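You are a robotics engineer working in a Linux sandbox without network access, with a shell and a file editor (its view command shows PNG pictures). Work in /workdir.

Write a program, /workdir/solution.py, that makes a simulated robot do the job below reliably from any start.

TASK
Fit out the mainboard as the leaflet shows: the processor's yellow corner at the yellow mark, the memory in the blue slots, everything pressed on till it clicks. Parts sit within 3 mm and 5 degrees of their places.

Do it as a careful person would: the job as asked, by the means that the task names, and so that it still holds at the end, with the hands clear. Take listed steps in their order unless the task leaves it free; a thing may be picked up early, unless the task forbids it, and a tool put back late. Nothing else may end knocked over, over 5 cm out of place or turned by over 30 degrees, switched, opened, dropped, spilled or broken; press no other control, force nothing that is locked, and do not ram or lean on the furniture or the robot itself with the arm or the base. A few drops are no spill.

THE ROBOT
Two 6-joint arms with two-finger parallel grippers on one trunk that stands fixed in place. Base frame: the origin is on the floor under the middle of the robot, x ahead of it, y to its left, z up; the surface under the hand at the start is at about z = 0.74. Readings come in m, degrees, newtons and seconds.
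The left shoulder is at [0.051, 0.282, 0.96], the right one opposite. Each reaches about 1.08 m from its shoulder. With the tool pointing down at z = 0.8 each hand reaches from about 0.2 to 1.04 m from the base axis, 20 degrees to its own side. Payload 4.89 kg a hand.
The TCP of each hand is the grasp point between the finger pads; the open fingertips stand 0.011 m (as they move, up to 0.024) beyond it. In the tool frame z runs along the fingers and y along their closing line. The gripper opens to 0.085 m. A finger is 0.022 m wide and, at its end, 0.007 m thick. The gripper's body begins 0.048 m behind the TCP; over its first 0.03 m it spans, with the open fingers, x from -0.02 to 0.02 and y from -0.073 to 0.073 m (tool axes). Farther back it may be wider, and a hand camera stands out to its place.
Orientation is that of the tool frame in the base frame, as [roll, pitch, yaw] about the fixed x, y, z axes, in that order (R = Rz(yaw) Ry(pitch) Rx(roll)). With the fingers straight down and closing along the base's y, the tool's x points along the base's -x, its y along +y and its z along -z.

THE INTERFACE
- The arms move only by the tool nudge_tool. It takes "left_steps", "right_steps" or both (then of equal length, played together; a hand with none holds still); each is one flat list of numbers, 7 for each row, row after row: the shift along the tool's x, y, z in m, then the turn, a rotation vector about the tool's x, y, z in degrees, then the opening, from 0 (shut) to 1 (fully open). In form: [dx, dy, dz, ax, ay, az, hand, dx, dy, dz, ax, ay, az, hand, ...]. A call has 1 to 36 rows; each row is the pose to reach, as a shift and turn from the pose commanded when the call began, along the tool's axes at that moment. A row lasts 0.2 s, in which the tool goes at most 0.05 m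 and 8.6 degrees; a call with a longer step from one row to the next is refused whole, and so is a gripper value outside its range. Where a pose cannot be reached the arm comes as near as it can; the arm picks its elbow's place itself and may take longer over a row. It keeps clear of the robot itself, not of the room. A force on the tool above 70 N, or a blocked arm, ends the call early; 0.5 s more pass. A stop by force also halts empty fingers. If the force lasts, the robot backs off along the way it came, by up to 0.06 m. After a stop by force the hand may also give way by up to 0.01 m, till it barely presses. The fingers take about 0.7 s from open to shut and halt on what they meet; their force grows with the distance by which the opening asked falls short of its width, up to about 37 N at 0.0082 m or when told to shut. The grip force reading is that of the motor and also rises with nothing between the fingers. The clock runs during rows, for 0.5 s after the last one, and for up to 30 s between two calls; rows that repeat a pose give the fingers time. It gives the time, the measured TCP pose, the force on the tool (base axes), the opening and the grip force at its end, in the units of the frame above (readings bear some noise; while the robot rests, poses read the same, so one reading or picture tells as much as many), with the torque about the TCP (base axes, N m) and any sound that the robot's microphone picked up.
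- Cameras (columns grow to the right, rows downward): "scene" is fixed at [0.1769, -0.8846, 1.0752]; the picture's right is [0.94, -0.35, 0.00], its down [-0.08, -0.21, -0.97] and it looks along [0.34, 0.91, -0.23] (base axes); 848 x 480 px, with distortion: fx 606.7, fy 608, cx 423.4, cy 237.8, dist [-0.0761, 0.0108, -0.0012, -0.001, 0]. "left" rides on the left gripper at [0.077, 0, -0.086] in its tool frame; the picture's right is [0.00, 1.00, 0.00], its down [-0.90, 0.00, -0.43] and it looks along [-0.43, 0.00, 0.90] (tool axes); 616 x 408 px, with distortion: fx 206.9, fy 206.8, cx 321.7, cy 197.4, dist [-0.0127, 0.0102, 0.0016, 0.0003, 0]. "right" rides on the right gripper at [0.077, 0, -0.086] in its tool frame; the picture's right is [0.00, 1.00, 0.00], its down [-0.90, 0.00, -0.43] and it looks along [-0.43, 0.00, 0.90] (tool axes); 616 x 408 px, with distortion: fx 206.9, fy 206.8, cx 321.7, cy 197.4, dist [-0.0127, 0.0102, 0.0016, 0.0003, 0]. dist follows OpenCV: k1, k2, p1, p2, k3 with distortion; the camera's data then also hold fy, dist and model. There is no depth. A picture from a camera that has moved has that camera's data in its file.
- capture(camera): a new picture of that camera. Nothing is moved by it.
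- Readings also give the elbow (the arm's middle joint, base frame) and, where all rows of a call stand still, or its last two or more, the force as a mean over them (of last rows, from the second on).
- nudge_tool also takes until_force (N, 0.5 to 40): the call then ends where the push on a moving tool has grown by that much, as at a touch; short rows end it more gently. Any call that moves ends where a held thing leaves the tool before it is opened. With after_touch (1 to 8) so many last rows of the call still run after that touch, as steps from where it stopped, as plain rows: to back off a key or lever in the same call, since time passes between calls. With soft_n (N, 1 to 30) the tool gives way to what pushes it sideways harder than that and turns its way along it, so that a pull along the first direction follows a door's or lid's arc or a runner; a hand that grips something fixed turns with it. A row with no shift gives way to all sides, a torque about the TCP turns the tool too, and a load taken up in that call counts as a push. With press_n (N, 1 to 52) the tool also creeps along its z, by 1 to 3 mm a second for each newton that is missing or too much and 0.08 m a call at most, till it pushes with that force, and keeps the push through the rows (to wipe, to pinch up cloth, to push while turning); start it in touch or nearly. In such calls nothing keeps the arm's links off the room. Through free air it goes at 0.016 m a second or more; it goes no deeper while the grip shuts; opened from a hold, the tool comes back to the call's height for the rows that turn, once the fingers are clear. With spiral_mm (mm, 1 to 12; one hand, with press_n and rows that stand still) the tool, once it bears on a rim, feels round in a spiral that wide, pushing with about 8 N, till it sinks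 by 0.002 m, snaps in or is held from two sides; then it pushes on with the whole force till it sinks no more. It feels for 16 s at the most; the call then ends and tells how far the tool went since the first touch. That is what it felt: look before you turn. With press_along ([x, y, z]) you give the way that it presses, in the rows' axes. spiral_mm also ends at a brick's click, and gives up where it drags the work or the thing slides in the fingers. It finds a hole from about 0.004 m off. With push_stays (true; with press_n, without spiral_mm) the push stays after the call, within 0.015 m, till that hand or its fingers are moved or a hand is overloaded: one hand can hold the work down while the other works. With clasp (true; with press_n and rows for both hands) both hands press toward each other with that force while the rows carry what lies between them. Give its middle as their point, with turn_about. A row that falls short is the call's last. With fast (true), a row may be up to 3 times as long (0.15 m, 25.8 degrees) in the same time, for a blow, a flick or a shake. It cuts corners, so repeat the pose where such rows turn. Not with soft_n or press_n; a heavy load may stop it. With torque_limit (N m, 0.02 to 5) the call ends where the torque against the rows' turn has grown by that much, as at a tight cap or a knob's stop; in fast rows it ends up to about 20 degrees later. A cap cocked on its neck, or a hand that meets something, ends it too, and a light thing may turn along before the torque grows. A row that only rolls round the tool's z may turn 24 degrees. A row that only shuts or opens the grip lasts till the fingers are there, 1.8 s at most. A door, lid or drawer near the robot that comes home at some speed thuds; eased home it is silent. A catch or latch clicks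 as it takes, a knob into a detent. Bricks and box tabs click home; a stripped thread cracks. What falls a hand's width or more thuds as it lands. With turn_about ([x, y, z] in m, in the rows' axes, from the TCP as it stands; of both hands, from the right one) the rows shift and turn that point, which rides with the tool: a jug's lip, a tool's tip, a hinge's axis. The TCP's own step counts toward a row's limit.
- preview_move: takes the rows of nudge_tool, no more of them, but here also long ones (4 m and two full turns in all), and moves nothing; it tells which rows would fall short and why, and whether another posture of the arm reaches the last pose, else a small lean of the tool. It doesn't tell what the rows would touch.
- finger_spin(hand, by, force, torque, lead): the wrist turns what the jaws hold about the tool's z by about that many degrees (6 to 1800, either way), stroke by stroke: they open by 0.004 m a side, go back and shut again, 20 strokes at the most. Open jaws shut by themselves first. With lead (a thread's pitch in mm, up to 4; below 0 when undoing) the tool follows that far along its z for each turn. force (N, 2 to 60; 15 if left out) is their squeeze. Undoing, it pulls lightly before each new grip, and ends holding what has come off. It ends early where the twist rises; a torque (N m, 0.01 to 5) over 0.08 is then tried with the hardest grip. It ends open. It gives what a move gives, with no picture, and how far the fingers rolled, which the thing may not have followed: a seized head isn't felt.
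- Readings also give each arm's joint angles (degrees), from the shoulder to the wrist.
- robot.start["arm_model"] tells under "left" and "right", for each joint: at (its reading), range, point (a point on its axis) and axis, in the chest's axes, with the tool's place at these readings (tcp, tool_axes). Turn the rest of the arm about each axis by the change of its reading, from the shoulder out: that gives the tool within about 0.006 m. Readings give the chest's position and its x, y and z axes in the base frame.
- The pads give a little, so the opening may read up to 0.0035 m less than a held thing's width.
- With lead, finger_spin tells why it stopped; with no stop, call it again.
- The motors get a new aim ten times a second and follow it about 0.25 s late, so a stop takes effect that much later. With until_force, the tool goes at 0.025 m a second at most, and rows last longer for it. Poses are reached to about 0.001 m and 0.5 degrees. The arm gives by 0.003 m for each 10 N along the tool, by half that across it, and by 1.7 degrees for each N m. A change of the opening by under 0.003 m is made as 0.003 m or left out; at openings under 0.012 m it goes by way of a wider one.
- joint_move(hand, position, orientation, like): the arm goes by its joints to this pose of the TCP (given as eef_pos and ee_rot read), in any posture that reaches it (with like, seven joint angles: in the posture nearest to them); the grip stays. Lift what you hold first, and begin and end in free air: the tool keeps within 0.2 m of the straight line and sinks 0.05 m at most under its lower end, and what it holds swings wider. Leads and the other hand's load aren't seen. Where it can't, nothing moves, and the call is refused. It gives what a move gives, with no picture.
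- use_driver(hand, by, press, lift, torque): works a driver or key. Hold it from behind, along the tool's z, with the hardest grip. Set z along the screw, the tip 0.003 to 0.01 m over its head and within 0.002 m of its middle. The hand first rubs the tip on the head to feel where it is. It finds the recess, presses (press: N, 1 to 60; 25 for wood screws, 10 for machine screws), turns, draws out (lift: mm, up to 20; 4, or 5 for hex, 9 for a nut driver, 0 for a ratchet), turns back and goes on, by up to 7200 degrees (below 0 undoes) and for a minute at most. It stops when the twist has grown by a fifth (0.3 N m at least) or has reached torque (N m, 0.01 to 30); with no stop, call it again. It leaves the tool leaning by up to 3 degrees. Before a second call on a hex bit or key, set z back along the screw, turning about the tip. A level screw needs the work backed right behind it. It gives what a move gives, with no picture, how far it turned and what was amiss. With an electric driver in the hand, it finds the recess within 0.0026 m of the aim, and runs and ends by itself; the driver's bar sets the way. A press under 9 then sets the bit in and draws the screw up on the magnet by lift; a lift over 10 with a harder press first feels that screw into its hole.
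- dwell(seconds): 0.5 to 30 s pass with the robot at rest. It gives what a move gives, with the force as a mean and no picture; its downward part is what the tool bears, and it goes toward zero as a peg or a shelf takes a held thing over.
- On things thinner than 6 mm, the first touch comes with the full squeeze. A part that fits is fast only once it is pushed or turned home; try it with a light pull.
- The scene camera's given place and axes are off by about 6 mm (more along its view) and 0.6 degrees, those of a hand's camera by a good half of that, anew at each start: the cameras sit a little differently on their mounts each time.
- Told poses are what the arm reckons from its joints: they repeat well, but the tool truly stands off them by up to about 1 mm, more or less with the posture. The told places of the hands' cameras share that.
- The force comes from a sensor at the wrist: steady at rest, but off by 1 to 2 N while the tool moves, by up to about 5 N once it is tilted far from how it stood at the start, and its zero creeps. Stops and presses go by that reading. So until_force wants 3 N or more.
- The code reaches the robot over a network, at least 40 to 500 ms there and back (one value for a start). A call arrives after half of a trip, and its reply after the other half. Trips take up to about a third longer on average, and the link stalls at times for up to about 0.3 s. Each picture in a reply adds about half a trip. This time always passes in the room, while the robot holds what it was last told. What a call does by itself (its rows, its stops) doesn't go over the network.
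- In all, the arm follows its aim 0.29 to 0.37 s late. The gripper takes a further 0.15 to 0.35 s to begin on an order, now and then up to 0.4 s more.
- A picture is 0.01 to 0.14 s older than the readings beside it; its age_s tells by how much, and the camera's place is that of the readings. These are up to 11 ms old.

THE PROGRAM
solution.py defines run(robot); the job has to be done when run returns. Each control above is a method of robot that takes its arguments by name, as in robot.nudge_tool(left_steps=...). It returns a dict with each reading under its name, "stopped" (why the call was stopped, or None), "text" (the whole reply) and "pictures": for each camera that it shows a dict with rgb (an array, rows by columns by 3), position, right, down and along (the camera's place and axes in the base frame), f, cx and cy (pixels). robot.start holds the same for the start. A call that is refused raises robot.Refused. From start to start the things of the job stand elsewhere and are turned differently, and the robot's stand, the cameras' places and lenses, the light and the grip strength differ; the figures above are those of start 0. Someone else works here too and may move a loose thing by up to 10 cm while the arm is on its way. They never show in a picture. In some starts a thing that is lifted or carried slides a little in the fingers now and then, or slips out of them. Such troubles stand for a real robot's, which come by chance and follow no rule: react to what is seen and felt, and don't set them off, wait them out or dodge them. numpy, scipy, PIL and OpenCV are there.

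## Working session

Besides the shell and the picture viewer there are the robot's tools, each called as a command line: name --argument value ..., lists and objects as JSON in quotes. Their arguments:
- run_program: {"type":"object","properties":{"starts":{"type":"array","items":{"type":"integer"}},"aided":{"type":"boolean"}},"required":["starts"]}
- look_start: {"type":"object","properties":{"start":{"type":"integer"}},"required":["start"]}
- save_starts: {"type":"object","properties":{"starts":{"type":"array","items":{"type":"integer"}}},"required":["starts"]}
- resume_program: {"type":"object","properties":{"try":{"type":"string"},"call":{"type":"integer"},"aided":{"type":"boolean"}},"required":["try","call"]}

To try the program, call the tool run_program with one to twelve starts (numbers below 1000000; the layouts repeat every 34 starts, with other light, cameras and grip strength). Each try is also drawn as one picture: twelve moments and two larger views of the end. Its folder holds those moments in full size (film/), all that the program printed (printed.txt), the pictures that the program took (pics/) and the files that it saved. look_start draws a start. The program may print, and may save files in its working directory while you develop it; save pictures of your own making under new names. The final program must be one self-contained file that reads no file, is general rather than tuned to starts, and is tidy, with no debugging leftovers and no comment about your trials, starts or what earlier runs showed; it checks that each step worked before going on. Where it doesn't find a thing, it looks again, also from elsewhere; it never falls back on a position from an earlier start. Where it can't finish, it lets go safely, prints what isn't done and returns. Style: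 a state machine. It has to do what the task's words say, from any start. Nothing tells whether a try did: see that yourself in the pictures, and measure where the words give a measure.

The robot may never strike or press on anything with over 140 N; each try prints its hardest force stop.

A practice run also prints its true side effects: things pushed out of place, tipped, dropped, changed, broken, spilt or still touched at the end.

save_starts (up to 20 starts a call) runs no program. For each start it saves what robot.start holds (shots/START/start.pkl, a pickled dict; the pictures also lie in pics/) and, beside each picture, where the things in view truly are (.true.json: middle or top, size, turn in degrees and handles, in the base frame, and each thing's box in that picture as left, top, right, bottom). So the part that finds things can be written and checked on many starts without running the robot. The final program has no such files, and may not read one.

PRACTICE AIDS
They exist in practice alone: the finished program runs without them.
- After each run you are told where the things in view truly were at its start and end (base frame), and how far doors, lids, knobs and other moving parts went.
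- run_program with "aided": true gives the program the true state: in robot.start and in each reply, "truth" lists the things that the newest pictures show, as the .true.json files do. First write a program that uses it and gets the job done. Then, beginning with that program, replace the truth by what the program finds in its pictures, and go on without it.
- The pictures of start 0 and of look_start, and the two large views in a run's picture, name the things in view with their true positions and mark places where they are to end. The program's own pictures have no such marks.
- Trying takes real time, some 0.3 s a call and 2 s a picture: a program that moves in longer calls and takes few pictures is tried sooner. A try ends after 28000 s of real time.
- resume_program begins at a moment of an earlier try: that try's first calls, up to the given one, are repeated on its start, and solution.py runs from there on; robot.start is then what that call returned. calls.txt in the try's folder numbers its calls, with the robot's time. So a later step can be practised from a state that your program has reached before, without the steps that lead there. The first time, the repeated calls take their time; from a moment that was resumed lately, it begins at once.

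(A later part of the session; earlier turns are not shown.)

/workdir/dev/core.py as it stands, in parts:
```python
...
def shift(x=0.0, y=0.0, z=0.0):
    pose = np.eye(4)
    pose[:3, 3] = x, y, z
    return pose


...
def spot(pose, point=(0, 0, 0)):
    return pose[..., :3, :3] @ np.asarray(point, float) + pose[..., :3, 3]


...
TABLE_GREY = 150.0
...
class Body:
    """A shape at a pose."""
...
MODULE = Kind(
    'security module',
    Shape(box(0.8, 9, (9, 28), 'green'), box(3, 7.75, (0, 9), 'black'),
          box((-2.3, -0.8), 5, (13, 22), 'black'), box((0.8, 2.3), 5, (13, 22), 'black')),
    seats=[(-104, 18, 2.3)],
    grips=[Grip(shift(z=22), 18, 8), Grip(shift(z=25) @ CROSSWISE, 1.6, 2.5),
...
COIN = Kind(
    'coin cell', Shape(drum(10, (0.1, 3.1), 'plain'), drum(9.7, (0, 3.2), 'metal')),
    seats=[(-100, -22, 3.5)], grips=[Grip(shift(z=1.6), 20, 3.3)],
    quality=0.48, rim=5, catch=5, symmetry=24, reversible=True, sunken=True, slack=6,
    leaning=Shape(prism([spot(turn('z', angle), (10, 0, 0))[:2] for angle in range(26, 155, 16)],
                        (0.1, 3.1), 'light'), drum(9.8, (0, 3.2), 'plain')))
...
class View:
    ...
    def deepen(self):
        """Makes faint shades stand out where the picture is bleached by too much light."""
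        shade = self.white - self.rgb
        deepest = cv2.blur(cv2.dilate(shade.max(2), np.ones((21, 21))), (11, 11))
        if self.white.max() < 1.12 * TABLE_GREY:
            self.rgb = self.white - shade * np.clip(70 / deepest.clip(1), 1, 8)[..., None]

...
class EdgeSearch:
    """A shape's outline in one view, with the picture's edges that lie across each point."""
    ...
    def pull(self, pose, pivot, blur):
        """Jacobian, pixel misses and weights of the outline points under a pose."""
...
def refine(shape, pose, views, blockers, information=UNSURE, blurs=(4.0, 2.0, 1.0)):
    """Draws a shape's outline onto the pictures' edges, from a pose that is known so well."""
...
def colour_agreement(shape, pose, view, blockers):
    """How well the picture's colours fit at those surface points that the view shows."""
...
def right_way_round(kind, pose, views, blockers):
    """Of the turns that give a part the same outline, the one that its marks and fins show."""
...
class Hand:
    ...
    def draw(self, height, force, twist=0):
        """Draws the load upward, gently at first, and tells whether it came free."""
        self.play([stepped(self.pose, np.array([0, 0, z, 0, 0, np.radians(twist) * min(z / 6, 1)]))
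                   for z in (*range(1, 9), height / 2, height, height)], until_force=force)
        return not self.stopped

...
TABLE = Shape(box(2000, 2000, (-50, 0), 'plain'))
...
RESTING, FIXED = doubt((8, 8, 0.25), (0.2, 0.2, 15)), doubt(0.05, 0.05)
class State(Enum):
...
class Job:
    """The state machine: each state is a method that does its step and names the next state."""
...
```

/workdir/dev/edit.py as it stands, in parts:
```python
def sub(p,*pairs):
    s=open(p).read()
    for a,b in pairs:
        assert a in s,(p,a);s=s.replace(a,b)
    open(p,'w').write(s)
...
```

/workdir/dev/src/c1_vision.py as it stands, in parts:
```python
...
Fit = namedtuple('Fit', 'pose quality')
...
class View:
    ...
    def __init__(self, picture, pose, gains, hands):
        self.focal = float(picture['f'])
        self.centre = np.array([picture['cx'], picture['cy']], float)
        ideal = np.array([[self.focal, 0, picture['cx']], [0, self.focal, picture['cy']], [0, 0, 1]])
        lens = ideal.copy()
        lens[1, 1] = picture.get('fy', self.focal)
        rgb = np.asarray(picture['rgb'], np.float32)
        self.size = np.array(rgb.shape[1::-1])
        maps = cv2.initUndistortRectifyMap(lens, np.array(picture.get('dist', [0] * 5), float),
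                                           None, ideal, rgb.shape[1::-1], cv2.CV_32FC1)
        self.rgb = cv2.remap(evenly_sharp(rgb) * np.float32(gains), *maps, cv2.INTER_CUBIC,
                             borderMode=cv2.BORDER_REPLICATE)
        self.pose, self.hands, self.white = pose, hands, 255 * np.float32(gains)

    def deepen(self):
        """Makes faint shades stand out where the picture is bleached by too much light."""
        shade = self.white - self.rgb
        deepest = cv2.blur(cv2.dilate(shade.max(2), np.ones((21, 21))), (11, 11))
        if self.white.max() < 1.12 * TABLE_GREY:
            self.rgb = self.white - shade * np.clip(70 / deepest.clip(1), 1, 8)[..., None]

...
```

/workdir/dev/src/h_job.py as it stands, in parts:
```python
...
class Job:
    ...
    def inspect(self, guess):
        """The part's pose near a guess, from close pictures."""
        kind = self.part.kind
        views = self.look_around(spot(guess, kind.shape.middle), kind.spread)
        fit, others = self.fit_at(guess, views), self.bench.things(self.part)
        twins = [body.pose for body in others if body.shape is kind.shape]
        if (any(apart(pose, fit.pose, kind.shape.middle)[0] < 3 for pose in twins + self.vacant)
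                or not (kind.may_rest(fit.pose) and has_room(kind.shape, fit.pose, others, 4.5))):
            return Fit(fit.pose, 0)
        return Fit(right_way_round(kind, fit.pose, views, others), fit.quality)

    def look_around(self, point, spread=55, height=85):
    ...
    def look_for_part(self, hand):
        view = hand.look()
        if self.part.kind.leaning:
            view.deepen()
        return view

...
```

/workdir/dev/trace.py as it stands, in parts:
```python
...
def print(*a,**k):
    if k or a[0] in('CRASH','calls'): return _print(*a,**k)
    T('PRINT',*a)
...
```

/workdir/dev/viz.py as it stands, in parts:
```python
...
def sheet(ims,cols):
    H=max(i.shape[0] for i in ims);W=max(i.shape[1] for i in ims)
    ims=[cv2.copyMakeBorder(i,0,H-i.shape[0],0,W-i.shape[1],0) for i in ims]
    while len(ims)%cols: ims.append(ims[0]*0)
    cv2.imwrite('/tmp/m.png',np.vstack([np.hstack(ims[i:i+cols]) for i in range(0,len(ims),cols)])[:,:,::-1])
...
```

```bash
cd /workdir; sed -n 1,110p dev/src/b1_models.py; grep -n "def likeness" -B32 -A22 dev/src/a_geometry.py
```

```text
# ----------------------------------------------------------------------------------- models

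CORNERS = list(product((1, -1), (1, -1)))
BOARD_HEIGHT = 19.6
SOCKET_X = 35

# The board's frame lies in the middle of its top face, with the ports toward +y.
BOARD = Shape(
    box(122, 122, (-1.6, 0), 'green'), box(137, 137, (-BOARD_HEIGHT, -9.6), 'metal'),
    box(about(SOCKET_X, 21.5), 21.5, (0, 2.9), 'black'),
    box(about(SOCKET_X, 16.5), 16.5, (0, 3), 'gold'),
    *[box(about(112 * i, 7), about(125 * j, 8), (-9.6, 3), 'red') for i, j in CORNERS],
    *[box(about(SOCKET_X + 39.5 * i, 7.5), about(39.5 * j, 7.5), (0, 13), 'black')
      for i, j in CORNERS],
    *[box(about(42, 68), about(y, 4), (0, 7), 'blue') for y in (-91, -72, 72, 91)],
    *[box(about(42, 68), about(y, 4), (0, 7), 'black') for y in (-81.5, -62.5, 62.5, 81.5)],
    *[box(about(42 + 70 * i, 2), about(77 * j, 18), (0, 13), 'white') for i, j in CORNERS],
    box(about(-50, 4.5), about(32, 46.5), (0, 11), 'black'),
    box(about(-92, 4.5), about(66, 14.5), (0, 11), 'white'),
    box(about(-104, 5.5), about(18, 10.5), (0, 7), 'red'),
    box(about(-78, 20.7), about(-84, 20.7), (0, 6), 'plain'),
    box(about(104, 9.7), 52, (0, 6), 'plain'), box((86, 93), 40, (0, 8), 'black'),
    box((18, 70), (-118, -108), (0, 13), 'plain'),
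    box((-7, 15), (102, 122), (0, 31.6), 'plain'), box((22, 74), (102, 122), (0, 27.6), 'plain'),
    box((81, 111), (102, 122), (0, 15.6), 'plain'),
    drum(12.5, (0, 3.5), 'black', -100, -22, sides=8),
    *[drum(3.5, (0, 8), 'metal', x, y, sides=4) for x, y in [
        (-110, 47), (-69, -48), (-37, -30), (-37, -41), (-64, 89), (-64, 99), (-92, -113),
        (-51, -112), (-40, -112)]])


def leaflet_patch(corners, depths, tone):
    flat = prism(corners, depths, tone, axis=X)
    return flat._replace(corners=carry(shift(z=5) @ turn('y', 29), flat.corners))


LEAFLET = Shape(leaflet_patch([(-219, 0), (219, 0), (226, 312), (-226, 312)], (-5, 9), 'light'),
                box((2, 180), 216, (0, 3), 'light'))
# The leaflet's lowest row of pictures, by which it is recognised.
LEAFLET_FOOT = Shape(
    leaflet_patch([(-216, 0), (110, 0), (110, 96), (-216, 96)], (0, 6), 'light'),
    leaflet_patch([(74, 31), (45, 86), (-26, 66), (1, 10)], (-0.2, 0), 'dark'),
    leaflet_patch([(-93, 9), (-93, 79), (-166, 79), (-166, 9)], (-0.2, 0), 'dark'))

# A grip pinches its frame's origin along the frame's y, with the fingertips `depth` beyond it.
Grip = namedtuple('Grip', 'frame width depth')
CROSSWISE = turn('z', 90)
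FLATWISE = turn('x', 90)


@dataclass(eq=False)
class Kind:
    """A sort of part; its frame lies at its foot and, once it is seated, parallel to the board's."""

    name: str
    shape: Shape
    seats: list              # where the parts of this kind go, in the board's frame
    grips: list              # the best first
    quality: float           # the least quality of a fit by which it counts as seen
    rim: float               # height over the seat at which it meets the seat's rim
    catch: float             # height at which it rests, or is let go, once it has entered
    symmetry: int = 1        # how many turns about z leave it the same
    lookalikes: int = 1      # how many turns leave it the same but for marks and fins
    reversible: bool = False  # whether it has the same outline upside down
    fins: float = 0.0        # the pitch of the fins that run along its x, if it has any
    badge: tuple = None      # a line along one of its sides, the first half of which is light
    spread: float = 55.0     # from how far aside it is looked at
    aliases: tuple = (shift(),)    # shifts under which it looks much the same
    stands: bool = True      # whether it stands upright on the bare table
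    clicks: bool = True
    sunken: bool = False     # whether its seat leaves no room for the fingers
    crowded: bool = False    # whether opening fingers may push its seated neighbour aslant
    slack: float = 8.0       # how much wider the fingers open to let it go
    push_at: tuple = ((0, 0),)
    crest: np.ndarray = None    # the top edge, along this frame's x, of one that has play in its slot
    leaning: Shape = None    # what is seen of it when it leans steeply and mirrors the ground

    @cached_property
    def turns(self):
        return np.array([turn('z', 360 * k / self.symmetry) for k in range(self.symmetry)])

    def may_rest(self, pose):
        """A disc seldom stays on its edge, and any bright slit would pass for one that does."""
        return not self.leaning or abs(pose[Z, Z]) > 0.3

    def guise(self, pose):
        """The shape by which it is recognised in a pose, and that shape's pose."""
        if self.leaning and 0.15 < abs(pose[Z, Z]) < 0.8:
            return self.leaning, pose @ turn('z', np.degrees(np.arctan2(-pose[Z, X], pose[Z, Y])))
        return self.shape, pose


PROCESSOR = Kind(
    'processor',
    Shape(box(18.75, 18.75, (0, 1.2), 'green'), box(16, 16, (1.2, 4.4), 'metal'),
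          prism([(-15.6, 15.6), (-15.6, 6), (-6, 15.6)], (4.4, 4.45), 'gold')),
    seats=[(SOCKET_X, 0, 3)],
    grips=[Grip(shift(z=0.6) @ way, 37.5, 5) for way in (shift(), CROSSWISE)]
    + [Grip(shift(z=2.8) @ way, 32, 1.2) for way in (shift(), CROSSWISE)],
    quality=0.33, rim=6, catch=7, lookalikes=4, clicks=False, sunken=True)

PROCESSOR_SINK = Kind(
    'processor heat sink',
    Shape(drum(16, (0, 3), 'red', sides=8), box(44, 44, (3, 6), 'grey'),
          box(29, 29, (6, 31.8), 'metal'), box(29, 29, (31.8, 32), 'plain'),
          *[drum(2.4, (2.9, 6.1), 'dark', 37.5 * i, 37.5 * j, sides=8) for i, j in CORNERS],
          *[box(about(25 * i, 3.2), about(25 * j, 3.2), (32, 33), 'black') for i, j in CORNERS]),
    seats=[(SOCKET_X, 0, 7.4)],
    grips=[Grip(shift(z=22) @ way, 58, 10) for way in (shift(), CROSSWISE)],
    quality=0.36, rim=6, catch=0, symmetry=2, lookalikes=4, fins=3, clicks=False, slack=14)
99-    'purple': ((245, 290), (0.30, 1), (0.35, 1.7)),
100-    'black': (ANY, (0, 0.28), (0, 0.54)),
101-    'dark': (ANY, (0, 0.55), (0, 0.65)),
102-    'grey': (ANY, (0, 0.22), (0.22, 0.85)),
103-    'white': (ANY, (0, 0.20), (0.80, 2)),
104-    'light': (ANY, (0, 0.28), (0.62, 2)),
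105-    'metal': (ANY, (0, 0.28), (0.30, 2)),
106-    'plain': (ANY, (0, 0.30), (0, 2)),
107-    'other': (ANY, (0, 1), (0, 2)),
108-}
109-TONE = {name: index for index, name in enumerate(TONES)}
110-
111-
112-@lru_cache(None)
113-def tone_table():
114-    """How well each of 64 x 64 x 64 colours fits each tone, from 0 to 1."""
115-    levels = (np.arange(64, dtype=np.float32) * 4 + 2) / np.float32(TABLE_GREY)
116-    colours = np.stack(np.meshgrid(levels, levels, levels, indexing='ij'), -1)
117-    hue, saturation, value = cv2.cvtColor(colours.reshape(1, -1, 3), cv2.COLOR_RGB2HSV)[0].T
118-    saturation = saturation * value / np.maximum(value, 0.3)
119-
120-    def within(x, limits, softness):
121-        return np.clip(1 - np.maximum(limits[0] - x, x - limits[1]) / softness, 0, 1)
122-
123-    rows = []
124-    for hues, saturations, values in TONES.values():
125-        middle = np.mean(hues)
126-        rows.append(within((hue - middle + 180) % 360 + middle - 180, hues, 15)
127-                    * within(saturation, saturations, 0.18) * within(value, values, 0.15))
128-    return np.array(rows, np.float32)
129-
130-
131:def likeness(colours, tones):
132-    cell = np.clip(colours, 0, 255).astype(np.int32) >> 2
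133-    return tone_table()[tones, cell[..., 0] << 12 | cell[..., 1] << 6 | cell[..., 2]]
134-
135-
136-# ----------------------------------------------------------------------------------- solids
137-
138-Prism = namedtuple('Prism', 'corners tone')
139-Outline = namedtuple('Outline', 'points across inner outer')
140-
141-
142-def prism(section, extent, tone='other', axis=Z):
143-    """A convex section, given in the two axes that follow `axis`, drawn out along it."""
144-    corners = [(u, v, level) for level in extent for u, v in section]
145-    return Prism(np.roll(np.array(corners, float), axis + 1, axis=1), TONE[tone])
146-
147-
148-def box(x, y, z, tone='other'):
149-    """Each extent is a pair of limits, or half a width about zero."""
150-    (x0, x1), (y0, y1), z = ((-e, e) if np.isscalar(e) else e for e in (x, y, z))
151-    return prism([(x0, y0), (x1, y0), (x1, y1), (x0, y1)], z, tone)
152-
153-
```

```bash
cd /workdir; cat dev/src/d_hand.py; sed -n 300,346p dev/src/h_job.py
```

```text
# ------------------------------------------------------------------------------------ hands

# A hand's frame is the tool frame turned so that z points up and x ahead with the fingers down.
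UPRIGHT = turn('y', 180)
SPAN = 85.0


class Setback(Exception):
    """A step did not go as planned."""


def fingertip(opening):
    """How far the fingertips stand beyond the TCP."""
    return np.sqrt(57.5 ** 2 - (opening / 2 - 5.5) ** 2) - 33.7


def gripper(opening):
    """The shape of a hand with its camera and wrist."""
    return gripper_shape(round(2 * float(np.clip(opening, 0, SPAN))) / 2)


@lru_cache(None)
def gripper_shape(opening):
    inner, tip = opening / 2, -fingertip(opening)
    elbow = (62 + 0.07 * opening, 64 + 0.28 * opening)
    sections = [
        (11, [(inner, tip), (inner + 7, tip), (inner + 7, tip + 38), (inner, tip + 38)]),
        (8, [(inner + 6, tip + 5.5), (inner + 11.5, tip + 5.5), (inner + 14, tip + 12),
             (inner + 15, tip + 40), (inner + 6, tip + 40)]),
        (15, [(inner + 1, tip + 38), (inner + 16, tip + 37), (inner + 32, tip + 47), elbow,
              (elbow[0] - 8, elbow[1] + 12), (8, 80)])]
    fingers = [prism([(side * y, z) for y, z in section], (-half, half), axis=X)
               for half, section in sections for side in (1, -1)]
    return Shape(*fingers, box(20, 28, (48, 80)), drum(42, (66, 150), sides=8),
                 drum(58, (150, 300), sides=8), box((-105, 54), 20, (80, 128)))


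class Hand:
    """One arm with its gripper and camera."""

    ARM_LENGTH, WRIST_OFFSET, WRIST_LINK, TOOL_LENGTH = 817.0, 134.0, 100.0, 242.0
    GIVE = 0.7    # at most so many mm for each newton

    def __init__(self, robot, side):
        self.robot, self.side = robot, side
        self.outward = 1 if side == 'left' else -1
        base = np.add(robot.start['arm_model'][side]['point'][0], robot.start['chest position'])
        self.shoulder = base * 1000
        self.frame = np.eye(4)    # takes this arm's readings into the frame shared by both arms
        self.mount = np.eye(4)    # how the camera sits off its given place
        self.other = self.load = None
        self.table_colours, self.clicks = [], 0
        self.read(robot.start)
        self.opening = min(self.width, SPAN)

    def read(self, reply):
        position = np.multiply(reply[self.side + '_eef_pos'], 1000)
        self.reading = shift(*position) @ turn('xyz', reply[self.side + '_ee_rot']) @ UPRIGHT
        self.width = reply[self.side + '_grip_width'] * 1000
        self.force = np.array(reply[self.side + '_contact_force'])
        self.stopped = reply['stopped']
        self.slipped = 'left the tool' in str(self.stopped)

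    def listen(self, reply):
        self.clicks += any(line.startswith('heard') and ('snap' in line or 'click' in line)
                           for line in reply['text'].splitlines())

    @property
    def pose(self):
        return self.frame @ self.reading

    @property
    def body(self):
        return Body(gripper(self.width), self.pose)

    def reaches(self, pose):
        """Whether the arm can take a pose without stretching out or twisting to its limit."""
        wrist = spot(pose, (0, 0, self.TOOL_LENGTH)) - self.shoulder
        radius = np.hypot(wrist[X], wrist[Y])
        if radius < 1.5 * self.WRIST_OFFSET or abs(yaw_of(pose)) > 140:
            return False
        heading = np.arctan2(wrist[Y], wrist[X]) + self.outward * np.arcsin(self.WRIST_OFFSET / radius)
        lateral = np.array([-np.sin(heading), np.cos(heading), 0])
        link = unit(np.cross(lateral, pose[:3, Z]))
        stretch = norm(wrist - lateral * (wrist @ lateral) - self.WRIST_LINK * link)
        return (180 < stretch < self.ARM_LENGTH - 8 and link @ pose[:3, X] > -0.95
                and abs(lateral @ pose[:3, Z]) < 0.95)

    def play(self, poses, **limits):
        """Passes through poses, a row each, reckoned from where the hand stands."""
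        tool, rows = inv(self.pose @ UPRIGHT), []
        for pose in poses:
            step = step_between(np.eye(4), tool @ pose @ UPRIGHT)
            rows += [*step[:3] / 1000, *np.degrees(step[3:]), self.opening / SPAN]
        reply = self.robot.nudge_tool(**{self.side + '_steps': list(map(float, rows))}, **limits)
        self.listen(reply)
        for hand in (self, self.other):
            hand.read(reply)
        load = self.load or self.other.load
        if load and load.holder.width < 0.5:
            load.hand_to(None)
            raise Setback('it slipped out of the fingers')
        if load and self.slipped:
            load.holder.grip(0)
            raise Setback('it is slipping')

    def move(self, target, pace=40.0):
        """Moves smoothly along a straight line through free air."""
        start = self.pose
        distance, angle = apart(start, target)
        angle = max(angle, abs(yaw_of(target) - yaw_of(start)))
        cruise = int(np.ceil(max(distance / pace, angle / 7, 1)))
        if cruise > 22:
            self.move(blend(start, target, 0.5), pace)
            return self.move(target, pace)
        speeds = np.convolve(np.ones(cruise), np.ones(3 if distance > 8 or angle > 4 else 1))
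        self.play([blend(start, target, share) for share in speeds.cumsum() / speeds.sum()] + [target])
        distance, angle = apart(self.pose, target)
        if self.stopped or distance > 6 or angle > 3:
            raise Setback(self.stopped or 'the arm fell short of its aim')

    def settle(self, target):
        """Goes to a target close by, as exactly as the joints allow."""
        for _ in range(3):
            miss = step_between(self.pose, target)
            if norm(miss[:2]) < 0.45 and abs(miss[Z]) < 1 and np.degrees(norm(miss[3:])) < 0.35:
                break
            self.move(target)

    def feel(self, depth, force, way=(0, 0, -1), slow=24.0):
        """Moves by up to `depth`, the last of it slowly, and tells whether it met something."""
        start, way, brisk = self.pose, np.array(way), max(depth - slow, 0)
        depths = np.r_[np.linspace(0, brisk, int(np.ceil(brisk / 15)) + 1)[1:],
                       np.linspace(brisk, depth, int(np.ceil((depth - brisk) / 1.5)) + 1)[1:], depth]
        self.play([shift(*way * d) @ start for d in depths], until_force=force)
        if self.stopped:
            return True
        flex = depth - way @ (spot(self.pose) - spot(start))
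        bearing = flex > 2 and way @ self.force < -4
        if bearing:
            self.play([shift(*-way * flex) @ self.pose] * 2)
        return bearing

    def press(self, level, forces):
        """Presses down to a level, with one force after another, and tells whether it clicked."""
        clicks = self.clicks
        for force in forces:
            self.feel(max(spot(self.pose)[Z] - level + self.GIVE * force, 3), force, slow=36)
            if self.clicks > clicks or spot(self.pose)[Z] < level - 4:
                break
        return self.clicks > clicks

    def draw(self, height, force, twist=0):
        """Draws the load upward, gently at first, and tells whether it came free."""
        self.play([stepped(self.pose, np.array([0, 0, z, 0, 0, np.radians(twist) * min(z / 6, 1)]))
                   for z in (*range(1, 9), height / 2, height, height)], until_force=force)
        return not self.stopped

    def withdraw(self, distance):
        """Backs straight away, also from a part that the fingers still touch."""
        end = self.pose @ shift(z=distance)
        for _ in range(3):
            self.feel(apart(self.pose, end)[0], 20, end[:3, Z], slow=0)
            if not self.slipped:
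                break

    def rub(self, offset, radius):
        """Slides what lies under the fingertips by an offset and then in a ring, touching lightly."""
        start = shift(z=-2.5) @ self.pose
        end = shift(*offset) @ start
        line = [blend(start, end, share) for share in np.linspace(0, 1, 12)]
        ring = [shift(radius * np.cos(angle), radius * np.sin(angle)) @ end
                for angle in np.linspace(0, 3 * np.pi, 18)]
        self.play([start, *line, *ring, end, end, shift(z=3.5) @ end], until_force=16)

    def grip(self, opening):
        self.opening = float(np.clip(opening, 0, SPAN))
        self.play([self.pose] * 2)

    def look(self):
        reply = self.robot.capture(camera=self.side)
        self.listen(reply)
        picture = reply['pictures'][self.side]
        self.table_colours.append(table_colour(picture['rgb']))
        gains = TABLE_GREY / np.median(self.table_colours, 0)
        pose = self.frame @ camera_pose(picture) @ self.mount
        return View(picture, pose, gains, [self.body, self.other.body])


def blend(start, end, share):
    """A hand pose between two others; the yaw never passes through the back."""
    yaws = np.array([yaw_of(start), yaw_of(end)])
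    leans = [step_between(turn('z', yaw), pose) for yaw, pose in zip(yaws, (start, end))]
    weights = np.array([1 - share, share])
    return stepped(turn('z', weights @ yaws), weights @ leans)


def table_colour(rgb):
    """The commonest light colour in the half of a picture that looks down at the table."""
    colours = np.asarray(rgb, float)[:len(rgb) // 2:4, ::4].reshape(-1, 3)
    colours = colours[colours.min(1) >= np.percentile(colours.min(1), 65)]
    colour = np.median(colours, 0)
    for _ in range(4):
        distance = norm(colours - colour, axis=1)
        colour = np.median(colours[distance <= np.median(distance)], 0)
    return np.maximum(colour, 1)


        if not stand.hand.draw(30, PULL, twist):
            part.hand_to(None)
            if not at_seat:
                raise Setback('it does not come free')
            self.let_go(stand.hand, stand.opening)
            return self.tick_off()
        self.pushes, self.tugs, self.vacant = 0, 0, []
        if not self.route.goal:
            return State.LAY_DOWN
        as_planned = tilt_of(stand.pose) < 3 and abs(stand.hand.width - stand.grasp.width) < 2.6
        return self.next_leg() if as_planned else State.MEASURE

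    def jams(self):
        """How often the part was to be pushed away from where it still lies."""
        return sum(norm(self.part.middle - place) < 10 for place in self.shoved)

    def slide_out(self):
        """Pushes a part that the fingers cannot get around into the open, with their tips."""
        part, bench = self.part, self.bench
        choices = list(islice(shoves(bench, part), 1 + self.jams() % 4))
        self.shoved.append(part.middle)
        if choices:
            stand, stroke = choices[-1]
            hand, way = stand.hand, np.r_[unit(stroke), 0]
            bench.rest(hand.other)
            hand.grip(0)
            bench.travel(hand, shift(z=30) @ stand.grasp.hold)
            hand.feel(32.5, TOUCH, slow=33)
            start = spot(hand.pose)
            for _ in range(3):    # the fingertips may catch on the ground
                hand.move(shift(z=0.8) @ hand.pose)
                if not hand.feel(max(norm(stroke) - way @ (spot(hand.pose) - start), 1), NUDGE, way, slow=0):
                    break
            gained = way @ (spot(hand.pose) - start)
            self.source = part.pose = shift(*way * (gained - 4)) @ part.pose
            hand.move(shift(*-3 * way[:2], 1) @ hand.pose)
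        raise Setback('the fingers could not get around it')

    def aim(self, stand):
        """Brings the open hand before the part, and makes sure that the part is still there."""
        hand, part, others = stand.hand, self.part, self.bench.things(self.part)
        hand.opening = stand.opening
        self.bench.travel(hand, part.pose @ stand.grasp.hold @ shift(z=APPROACH))
        shape, pose = part.kind.guise(part.pose)
        fit = refine(shape, pose, [self.look_for_part(hand)], others,
                     doubt((0.25, 0.5, 0.05), 0.1, hand.pose), (2, 1))
        if fit.quality < 0.4 * part.kind.quality and not part.holder and self.setbacks < 2:
```

```bash
cd /workdir/dev; ./py <<'EOF'
R=Raw('038_start324').cal((713,110))
print(R.gains,TABLE_GREY)
T=Body(TABLE,shift(z=spot(R.board)[Z]-19.6))
ims=[]
for ids in ((145,146,147),(163,164,165)):
    V=[R[i] for i in ids]
    ims+=[draw(v,[],np.array((710,-92,742.)),28,300) for v in V]
    for v in V: v.deepen()
    f=refine(COIN.shape,shift(710,-92,spot(T.pose)[Z]),V,[T],RESTING)
    print(spot(f.pose),f.quality)
    for v in V:
        s=EdgeSearch(v,COIN.shape,f.pose,[T]);w=s.pull(f.pose,COIN.shape.middle,.7)[2]
        print(len(w),w.mean(),(w>.3).mean(),colour_agreement(COIN.shape,f.pose,v,[T]).mean())
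    ims+=[draw(v,[],np.array((710,-92,742.)),28,300) for v in V]
    ims+=[draw(v,[Body(COIN.shape,f.pose)],np.array((710,-92,742.)),28,300) for v in V]
sheet([ims[i] for i in (0,1,2,9,10,11,3,4,5,12,13,14,6,7,8,15,16,17)],6)
EOF
```

```text
{'left': array([0.88, 0.79, 0.72]), 'right': array([0.59, 0.59, 0.59])} 150.0
[709.72 -93.28 741.69] 0.2473594924519557
121 0.19770130430317295 0.24793388429752067 1.0
121 0.44827885905312526 0.6446280991735537 0.9996428
118 0.27431111071413505 0.4322033898305085 1.0
[709.88 -93.11 741.85] 0.23187445485292596
121 0.08261280260832277 0.09090909090909091 1.0
121 0.37320202409451825 0.5619834710743802 1.0
121 0.3886539352109985 0.47107438016528924 1.0
```

View /tmp/m.png

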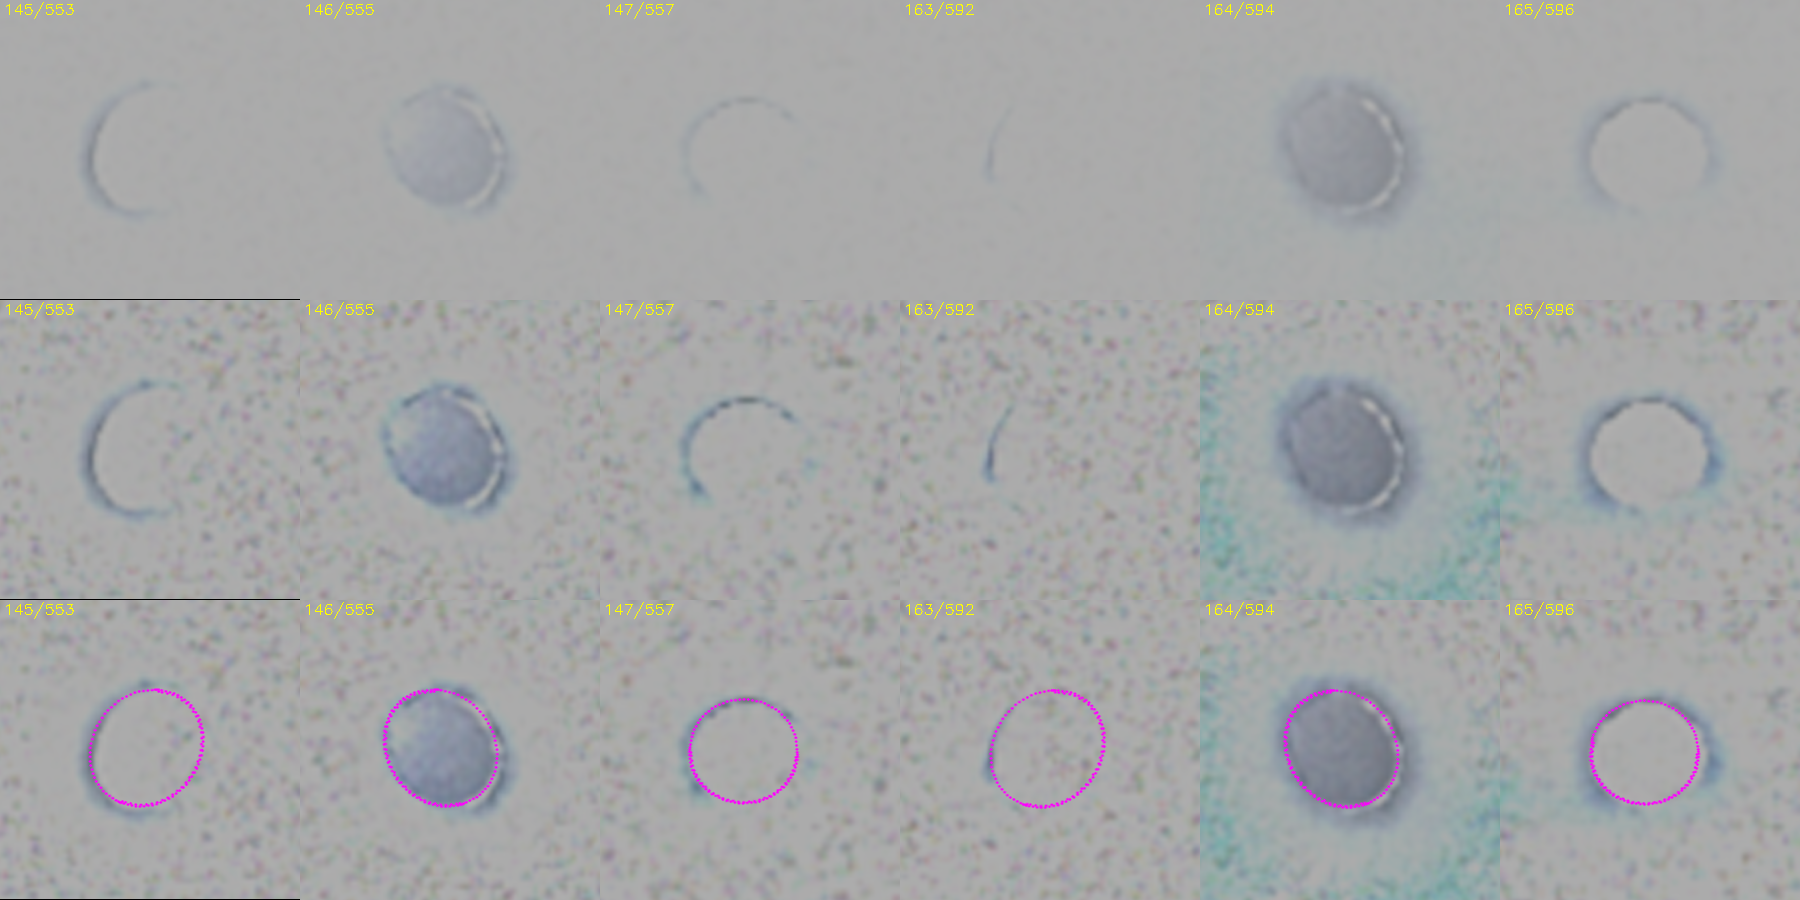

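```bash
cd /workdir/dev; python3 - <<'EOF'
from edit import *
sub('src/c1_vision.py',
('''        self.pose, self.hands, self.white = pose, hands, 255 * np.float32(gains)
''','''        self.pose, self.hands, self.white = pose, hands, 255 * np.float32(gains)
        self.bleached = self.white.max() < 1.12 * TABLE_GREY    # the table itself comes out white
'''),
('''        """Makes faint shades stand out where the picture is bleached by too much light."""
''','''        """Makes the faint shades of a bleached picture stand out."""
'''),
('''        if self.white.max() < 1.12 * TABLE_GREY:
            self.rgb = self.white''','''        self.rgb = self.white'''))
sub('src/h_job.py',
('''        if self.part.kind.leaning:
            view.deepen()''','''        if self.part.kind.leaning and view.bleached:
            view.deepen()'''),
('''        return Fit(right_way_round(kind, fit.pose, views, others), fit.quality)
''','''        low = spot(fit.pose, kind.shape.middle)[Z] < self.bench.table + 4
        faint = kind.leaning and views[0].bleached and low    # half of its outline is white on white
        return Fit(right_way_round(kind, fit.pose, views, others), fit.quality * (2.2 if faint else 1))
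'''))
EOF
cat trace.py; cat harness.py | head -60; cat build.py; cat mk; grep -n "View\|look" mock.py | head
```

```text
import traceback
_F=open('trace.txt','w');JOB=[None]
def T(*a):
    r=BENCH[0].hands[0].robot;print('%4d %6.0f'%(r.n,r.last['time']),*a,file=_F,flush=True)
def B(p):
    b=BENCH[0].board;p=inv(b)@p if b is not None else p
    return '[%.1f %.1f %.1f y%.1f t%.1f]'%(*spot(p),yaw_of(p),tilt_of(p))
def _desc(s):
    if s is None or s.pose is None: return '-'
    at=s.pose@s.grasp.hold;return '%s(w%.1f o%.0f y%.0f t%.0f c%.1f+%.1f)'%(s.hand.side[0],s.grasp.width,s.opening,yaw_of(at),tilt_of(at),s.cost,s.grasp.cost)
def _truth(J):
    if not J.part: return ''
    r=BENCH[0].hands[0].robot;L=[t for t in r.last.get('truth') or [] if J.part.kind.name in t['name']]
    if not L: return ''
    t=min(L,key=lambda t:norm(np.array(t['centre'])*1e3-J.part.middle))
    return 'truth-mine %s yaw %.1f tilt %.1f'%(np.array(t['centre'])*1e3-J.part.middle,t['yaw']+90,t['tilt'])
def _wrap_state(name):
    f=getattr(Job,name)
    def g(J):
        JOB[0]=J;TAG[0]=name;c=_t.process_time();T('==',name,J.part.kind.name if J.part else '')
        try: return f(J)
        except Exception as e:
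            T('!!',repr(e),'' if isinstance(e,Setback) else traceback.format_exc(),[B(h.pose) for h in J.bench.hands]);raise
        finally:
            if name!='choose': T('   end cpu %.1f'%(_t.process_time()-c),B(J.part.pose) if J.part else '',_truth(J))
    setattr(Job,name,g)
for _s in State:
    if _s is not State.DONE: _wrap_state(_s.name.lower())
def _wrap(owner,name,say):
    f=getattr(owner,name) if owner else globals()[name]
    def g(*a,**k):
        r=f(*a,**k);s=say(r,*a,**k)
        if s: T('  ',name,s)
        return r
    if owner: setattr(owner,name,g)
    else: globals()[name]=g
import sys as _sys
_wrap(None,'plan_route',lambda r,*a,**k:'NONE' if not r else _desc(r.start)+('=>' if r.final else '->')+_desc(r.goal)+(' taker '+_desc(r.taker) if r.taker else ''))
_wrap(None,'plan_fetch',lambda r,*a,**k:'' if _sys._getframe(2).f_code.co_name!='pick' else 'NONE' if not r else _desc(r.start))
_wrap(None,'search',lambda r,*a,**k:' '.join('%s q%.2f'%(B(f.pose),f.quality) for f in r[:1]) or 'nothing')
_wrap(None,'refine',lambda r,sh,p,*a,**k:'%s q%.2f moved %.1f %.1f'%(B(r.pose),r.quality,*apart(r.pose,p,sh.middle)) if _sys._getframe(2).f_code.co_name in ('aim','push_home') else '')
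_wrap(None,'calibrate',lambda r,*a,**k:'mount %s board %s'%(step_between(np.eye(4),r[0])*[1,1,1,57.3,57.3,57.3],spot(r[1])))
_wrap(None,'register',lambda r,v,b:'%s'%(spot(r@b)-spot(b)))
_wrap(Hand,'feel',lambda r,h,d,f,*a,**k:'%s %.0f %gN -> %s %s F%s w%.1f clicks %d'%(h.side[0],d,f,r,B(h.pose),h.force,h.width,h.clicks))
_wrap(Hand,'grip',lambda r,h,o:'%s %.1f -> %.1f F%s'%(h.side[0],o,h.width,h.force))
_wrap(None,'fit_in_hand',lambda r,k,h,p,v:'change %s q%.2f'%(step_between(inv(h)@k.guise(h@p)[1],inv(h)@r.pose,k.shape.middle)*[1,1,1,57.3,57.3,57.3],r.quality))
_wrap(Job,'fit_at',lambda r,J,g,v:'%s q%.2f moved %.1f %.1f'%(B(r.pose),r.quality,*apart(r.pose,g,J.part.kind.shape.middle)))
_wrap(Hand,'draw',lambda r,h,*a,**k:'%s %s w%.1f'%(r,B(h.pose),h.width))
_wrap(Job,'review',lambda r,J:'LEAN %s %s %.1f %s'%(J.part.kind.name,r.name,apart(J.source,J.part.pose)[1],_truth(J)))
_wrap(Hand,'rub',lambda r,h,*a,**k:'%s %s %s'%(a,B(h.pose),h.stopped))
_wrap(Changes,'weighed',lambda r,c,sh,f:'%.2f'%r.quality if _sys._getframe(2).f_code.co_name=='search' and 'self' in _sys._getframe(2).f_locals else '')
_fin=Job.finish
def _finish(J):
    if J.todo and J.part and SKIP:
        print('SKIP',J.part.kind.name);T('SKIP')
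        if J.part.holder:
            try: J.lay_down()
            except Exception: return _fin(J)
        J.part.seated=True;J.todo.pop(0);return State.CHOOSE
    return _fin(J)
Job.finish=_finish;SKIP=True;Job.PATIENCE=8
_print=print
def print(*a,**k):
    if k or a[0] in('CRASH','calls'): return _print(*a,**k)
    T('PRINT',*a)
def run(robot):
    J=Job(Spy(robot))
    if 'PRE' in globals(): PRE(J)
    try: J.run()
    except Exception as e: print('CRASH',repr(e))
    r=J.bench.hands[0].robot;print('calls',r.n,'time',r.last['time'])
    if r.last.get('truth') and J.bench.board is not None:
        TAG[0]='end';h=J.bench.hands[0];seen={};J.bench.rest(h.other)
        for y in (110,-110):
            J.bench.travel(h,J.bench.board@shift(-20,y,130));h.look()
            seen.update({(t['name'],*t['centre']):t for t in r.last['truth']})
        T('ENDTILT',len(seen),[(t['name'][:8],t['tilt']) for t in seen.values() if t['tilt']>1])
import pickle,time as _t
np.set_printoptions(precision=1,suppress=True,linewidth=200)
LOG=[];TRUTH={};TAG=['']
class Spy:
    def __init__(s,r): s.r=r;s.start=r.start;s.Refused=r.Refused;s.n=0;s.last=r.start
    def __getattr__(s,k):
        f=getattr(s.r,k)
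        def g(**a):
            s.n+=1;r=f(**a);s.last={**s.last,**r};return r
        return g
_look=Hand.look
def _l(H):
    v=_look(H);v.i=H.robot.n
    LOG.append(dict(n=H.robot.n,tag=TAG[0],side=H.side,pose=v.pose,hands=[(h.pose,h.width) for h in (H,H.other)],gains=TABLE_GREY/np.median(H.table_colours,0),truth=H.robot.last.get('truth'),board=BENCH[0].board,
        fixtures=[(SHAPES.index(b.shape),b.pose) for b in BENCH[0].fixtures],parts=[(KINDS.index(p.kind),p.pose,bool(p.holder),p.seated) for p in BENCH[0].parts]))
    pickle.dump(LOG,open('log.pkl','wb'));return v
Hand.look=_l
SHAPES=[BOARD,LEAFLET]+[r.shape for r in RACKS]
BENCH=[None];_bi=Bench.__init__
def _b(s,r): _bi(s,r);BENCH[0]=s
Bench.__init__=_b
import sys,glob
src=''.join(open(f).read() for f in sorted(glob.glob('/workdir/dev/src/*.py')))
src=src.rstrip()+'\n'
open('/workdir/dev/core.py','w').write(src)
if len(sys.argv)>1:
    extra=''.join('\n\n'+open('/workdir/dev/'+f).read() for f in sys.argv[1:] if f!='final')
    open('/workdir/solution.py','w').write(src+extra)
import ast,builtins,symtable
def undefined(text):
    top=symtable.symtable(text,'s','exec');known={s.get_name() for s in top.get_symbols() if s.is_assigned() or s.is_imported() or s.is_namespace()}|set(dir(builtins))
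    def walk(t):
        for s in t.get_symbols():
            if s.is_global() and s.is_referenced() and s.get_name() not in known: yield s.get_name()
        for c in t.get_children(): yield from walk(c)
    return set(walk(top))
if undefined(src): print('UNDEFINED',undefined(src))
#!/bin/bash
# mk mode first last
cd /workdir/dev; python3 build.py; export OMP_NUM_THREADS=1 OPENBLAS_NUM_THREADS=1; m=$(( ($2+$3)/2 ))
timeout 560 python3 mock.py $1 $2 $m > /tmp/a.txt 2>&1 & timeout 560 python3 mock.py $1 $m $3 > /tmp/b.txt 2>&1; wait
cat /tmp/a.txt /tmp/b.txt | sed -E 's/[a-z ]+, PICK: the fingers cannot get at it;//g; s/ +/ /g; s/heat sink//g' | cut -c1-${4:-230} | head -${5:-25}
26:Hand.press=press;Hand.look=lambda h:None
```

```bash
cd /workdir/dev; sed -i 's/Hand.look=lambda h:None/Hand.look=lambda h:None;Job.look_for_part=lambda J,h:None/' mock.py
cat > turnx.py <<'EOF'
def PRE(J):
    J.todo=[t for t in J.todo if t[0] in (MODULE,COIN)]
    done=set();ph=Job.push_home;ins=Job.insert;rec=Job.recover
    def push_home(J):
        if J.part.kind is COIN and 'p' not in done:
            done.add('p');return State.TURN_OVER
        return ph(J)
    def insert(J):
        if J.part.kind is COIN and 'i' not in done:
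            done.add('i');return State.LAY_DOWN
        return ins(J)
    def recover(J):
        if J.bench.hands[0].robot.n>330: return State.FINISH
        return rec(J)
    Job.push_home,Job.insert,Job.recover=push_home,insert,recover
EOF
python3 build.py harness.py trace.py turnx.py
```

```text
(no output)
```

run_program --starts '[324]' --aided true

```text
start 324: the program ran to its end; ended at 884 s after 431 calls; force stops 0; side effects: none; picture: runs/039_start324/film.png
truly, at the start (base frame, m): processor middle [0.566, -0.109, 0.756], turned -91.0 degrees; processor heat sink middle [0.699, -0.137, 0.758], turned 24.0 degrees; coin cell middle [0.553, -0.157, 0.752], turned -100.0 degrees; push pin middle [0.673, -0.225, 0.762], turned -90.0 degrees; push pin middle [0.713, -0.225, 0.762], turned -90.0 degrees; push pin middle [0.753, -0.225, 0.762], turned -90.0 degrees; push pin middle [0.793, -0.225, 0.762], turned -90.0 degrees; cooler fan middle [0.817, -0.107, 0.747], turned -180.0 degrees; memory stick middle [0.773, 0.419, 0.76], turned -90.0 degrees; memory stick middle [0.773, 0.383, 0.76], turned -90.0 degrees; memory stick middle [0.773, 0.347, 0.76], turned -90.0 degrees; memory stick middle [0.773, 0.311, 0.76], turned -90.0 degrees; red video card middle [0.624, 0.373, 0.784], turned -90.0 degrees; blue network card middle [0.566, 0.385, 0.784], turned -90.0 degrees; security module middle [0.568, 0.297, 0.757], turned -90.0 degrees; narrow heat sink middle [0.516, 0.367, 0.752], turned 33.0 degrees
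truly, at the end (base frame, m): processor middle [0.566, -0.109, 0.756], turned -91.0 degrees; processor heat sink middle [0.699, -0.137, 0.758], turned 26.0 degrees; coin cell middle [0.711, -0.072, 0.744], turned 147.0 degrees; push pin middle [0.673, -0.225, 0.762], turned -90.0 degrees; push pin middle [0.713, -0.225, 0.762], turned -90.0 degrees; push pin middle [0.753, -0.225, 0.762], turned -90.0 degrees; push pin middle [0.793, -0.225, 0.762], turned -90.0 degrees; cooler fan middle [0.817, -0.107, 0.747], turned -180.0 degrees; memory stick middle [0.773, 0.419, 0.76], turned -90.0 degrees; memory stick middle [0.773, 0.383, 0.76], turned -90.0 degrees; memory stick middle [0.773, 0.347, 0.76], turned -90.0 degrees; memory stick middle [0.773, 0.311, 0.76], turned -90.0 degrees; red video card middle [0.624, 0.373, 0.784], turned -90.0 degrees; blue network card middle [0.566, 0.385, 0.784], turned -90.0 degrees; security module middle [0.609, 0.128, 0.776], turned -90.0 degrees; narrow heat sink middle [0.516, 0.367, 0.752], turned 33.0 degrees
calls 427 time 877.8
```

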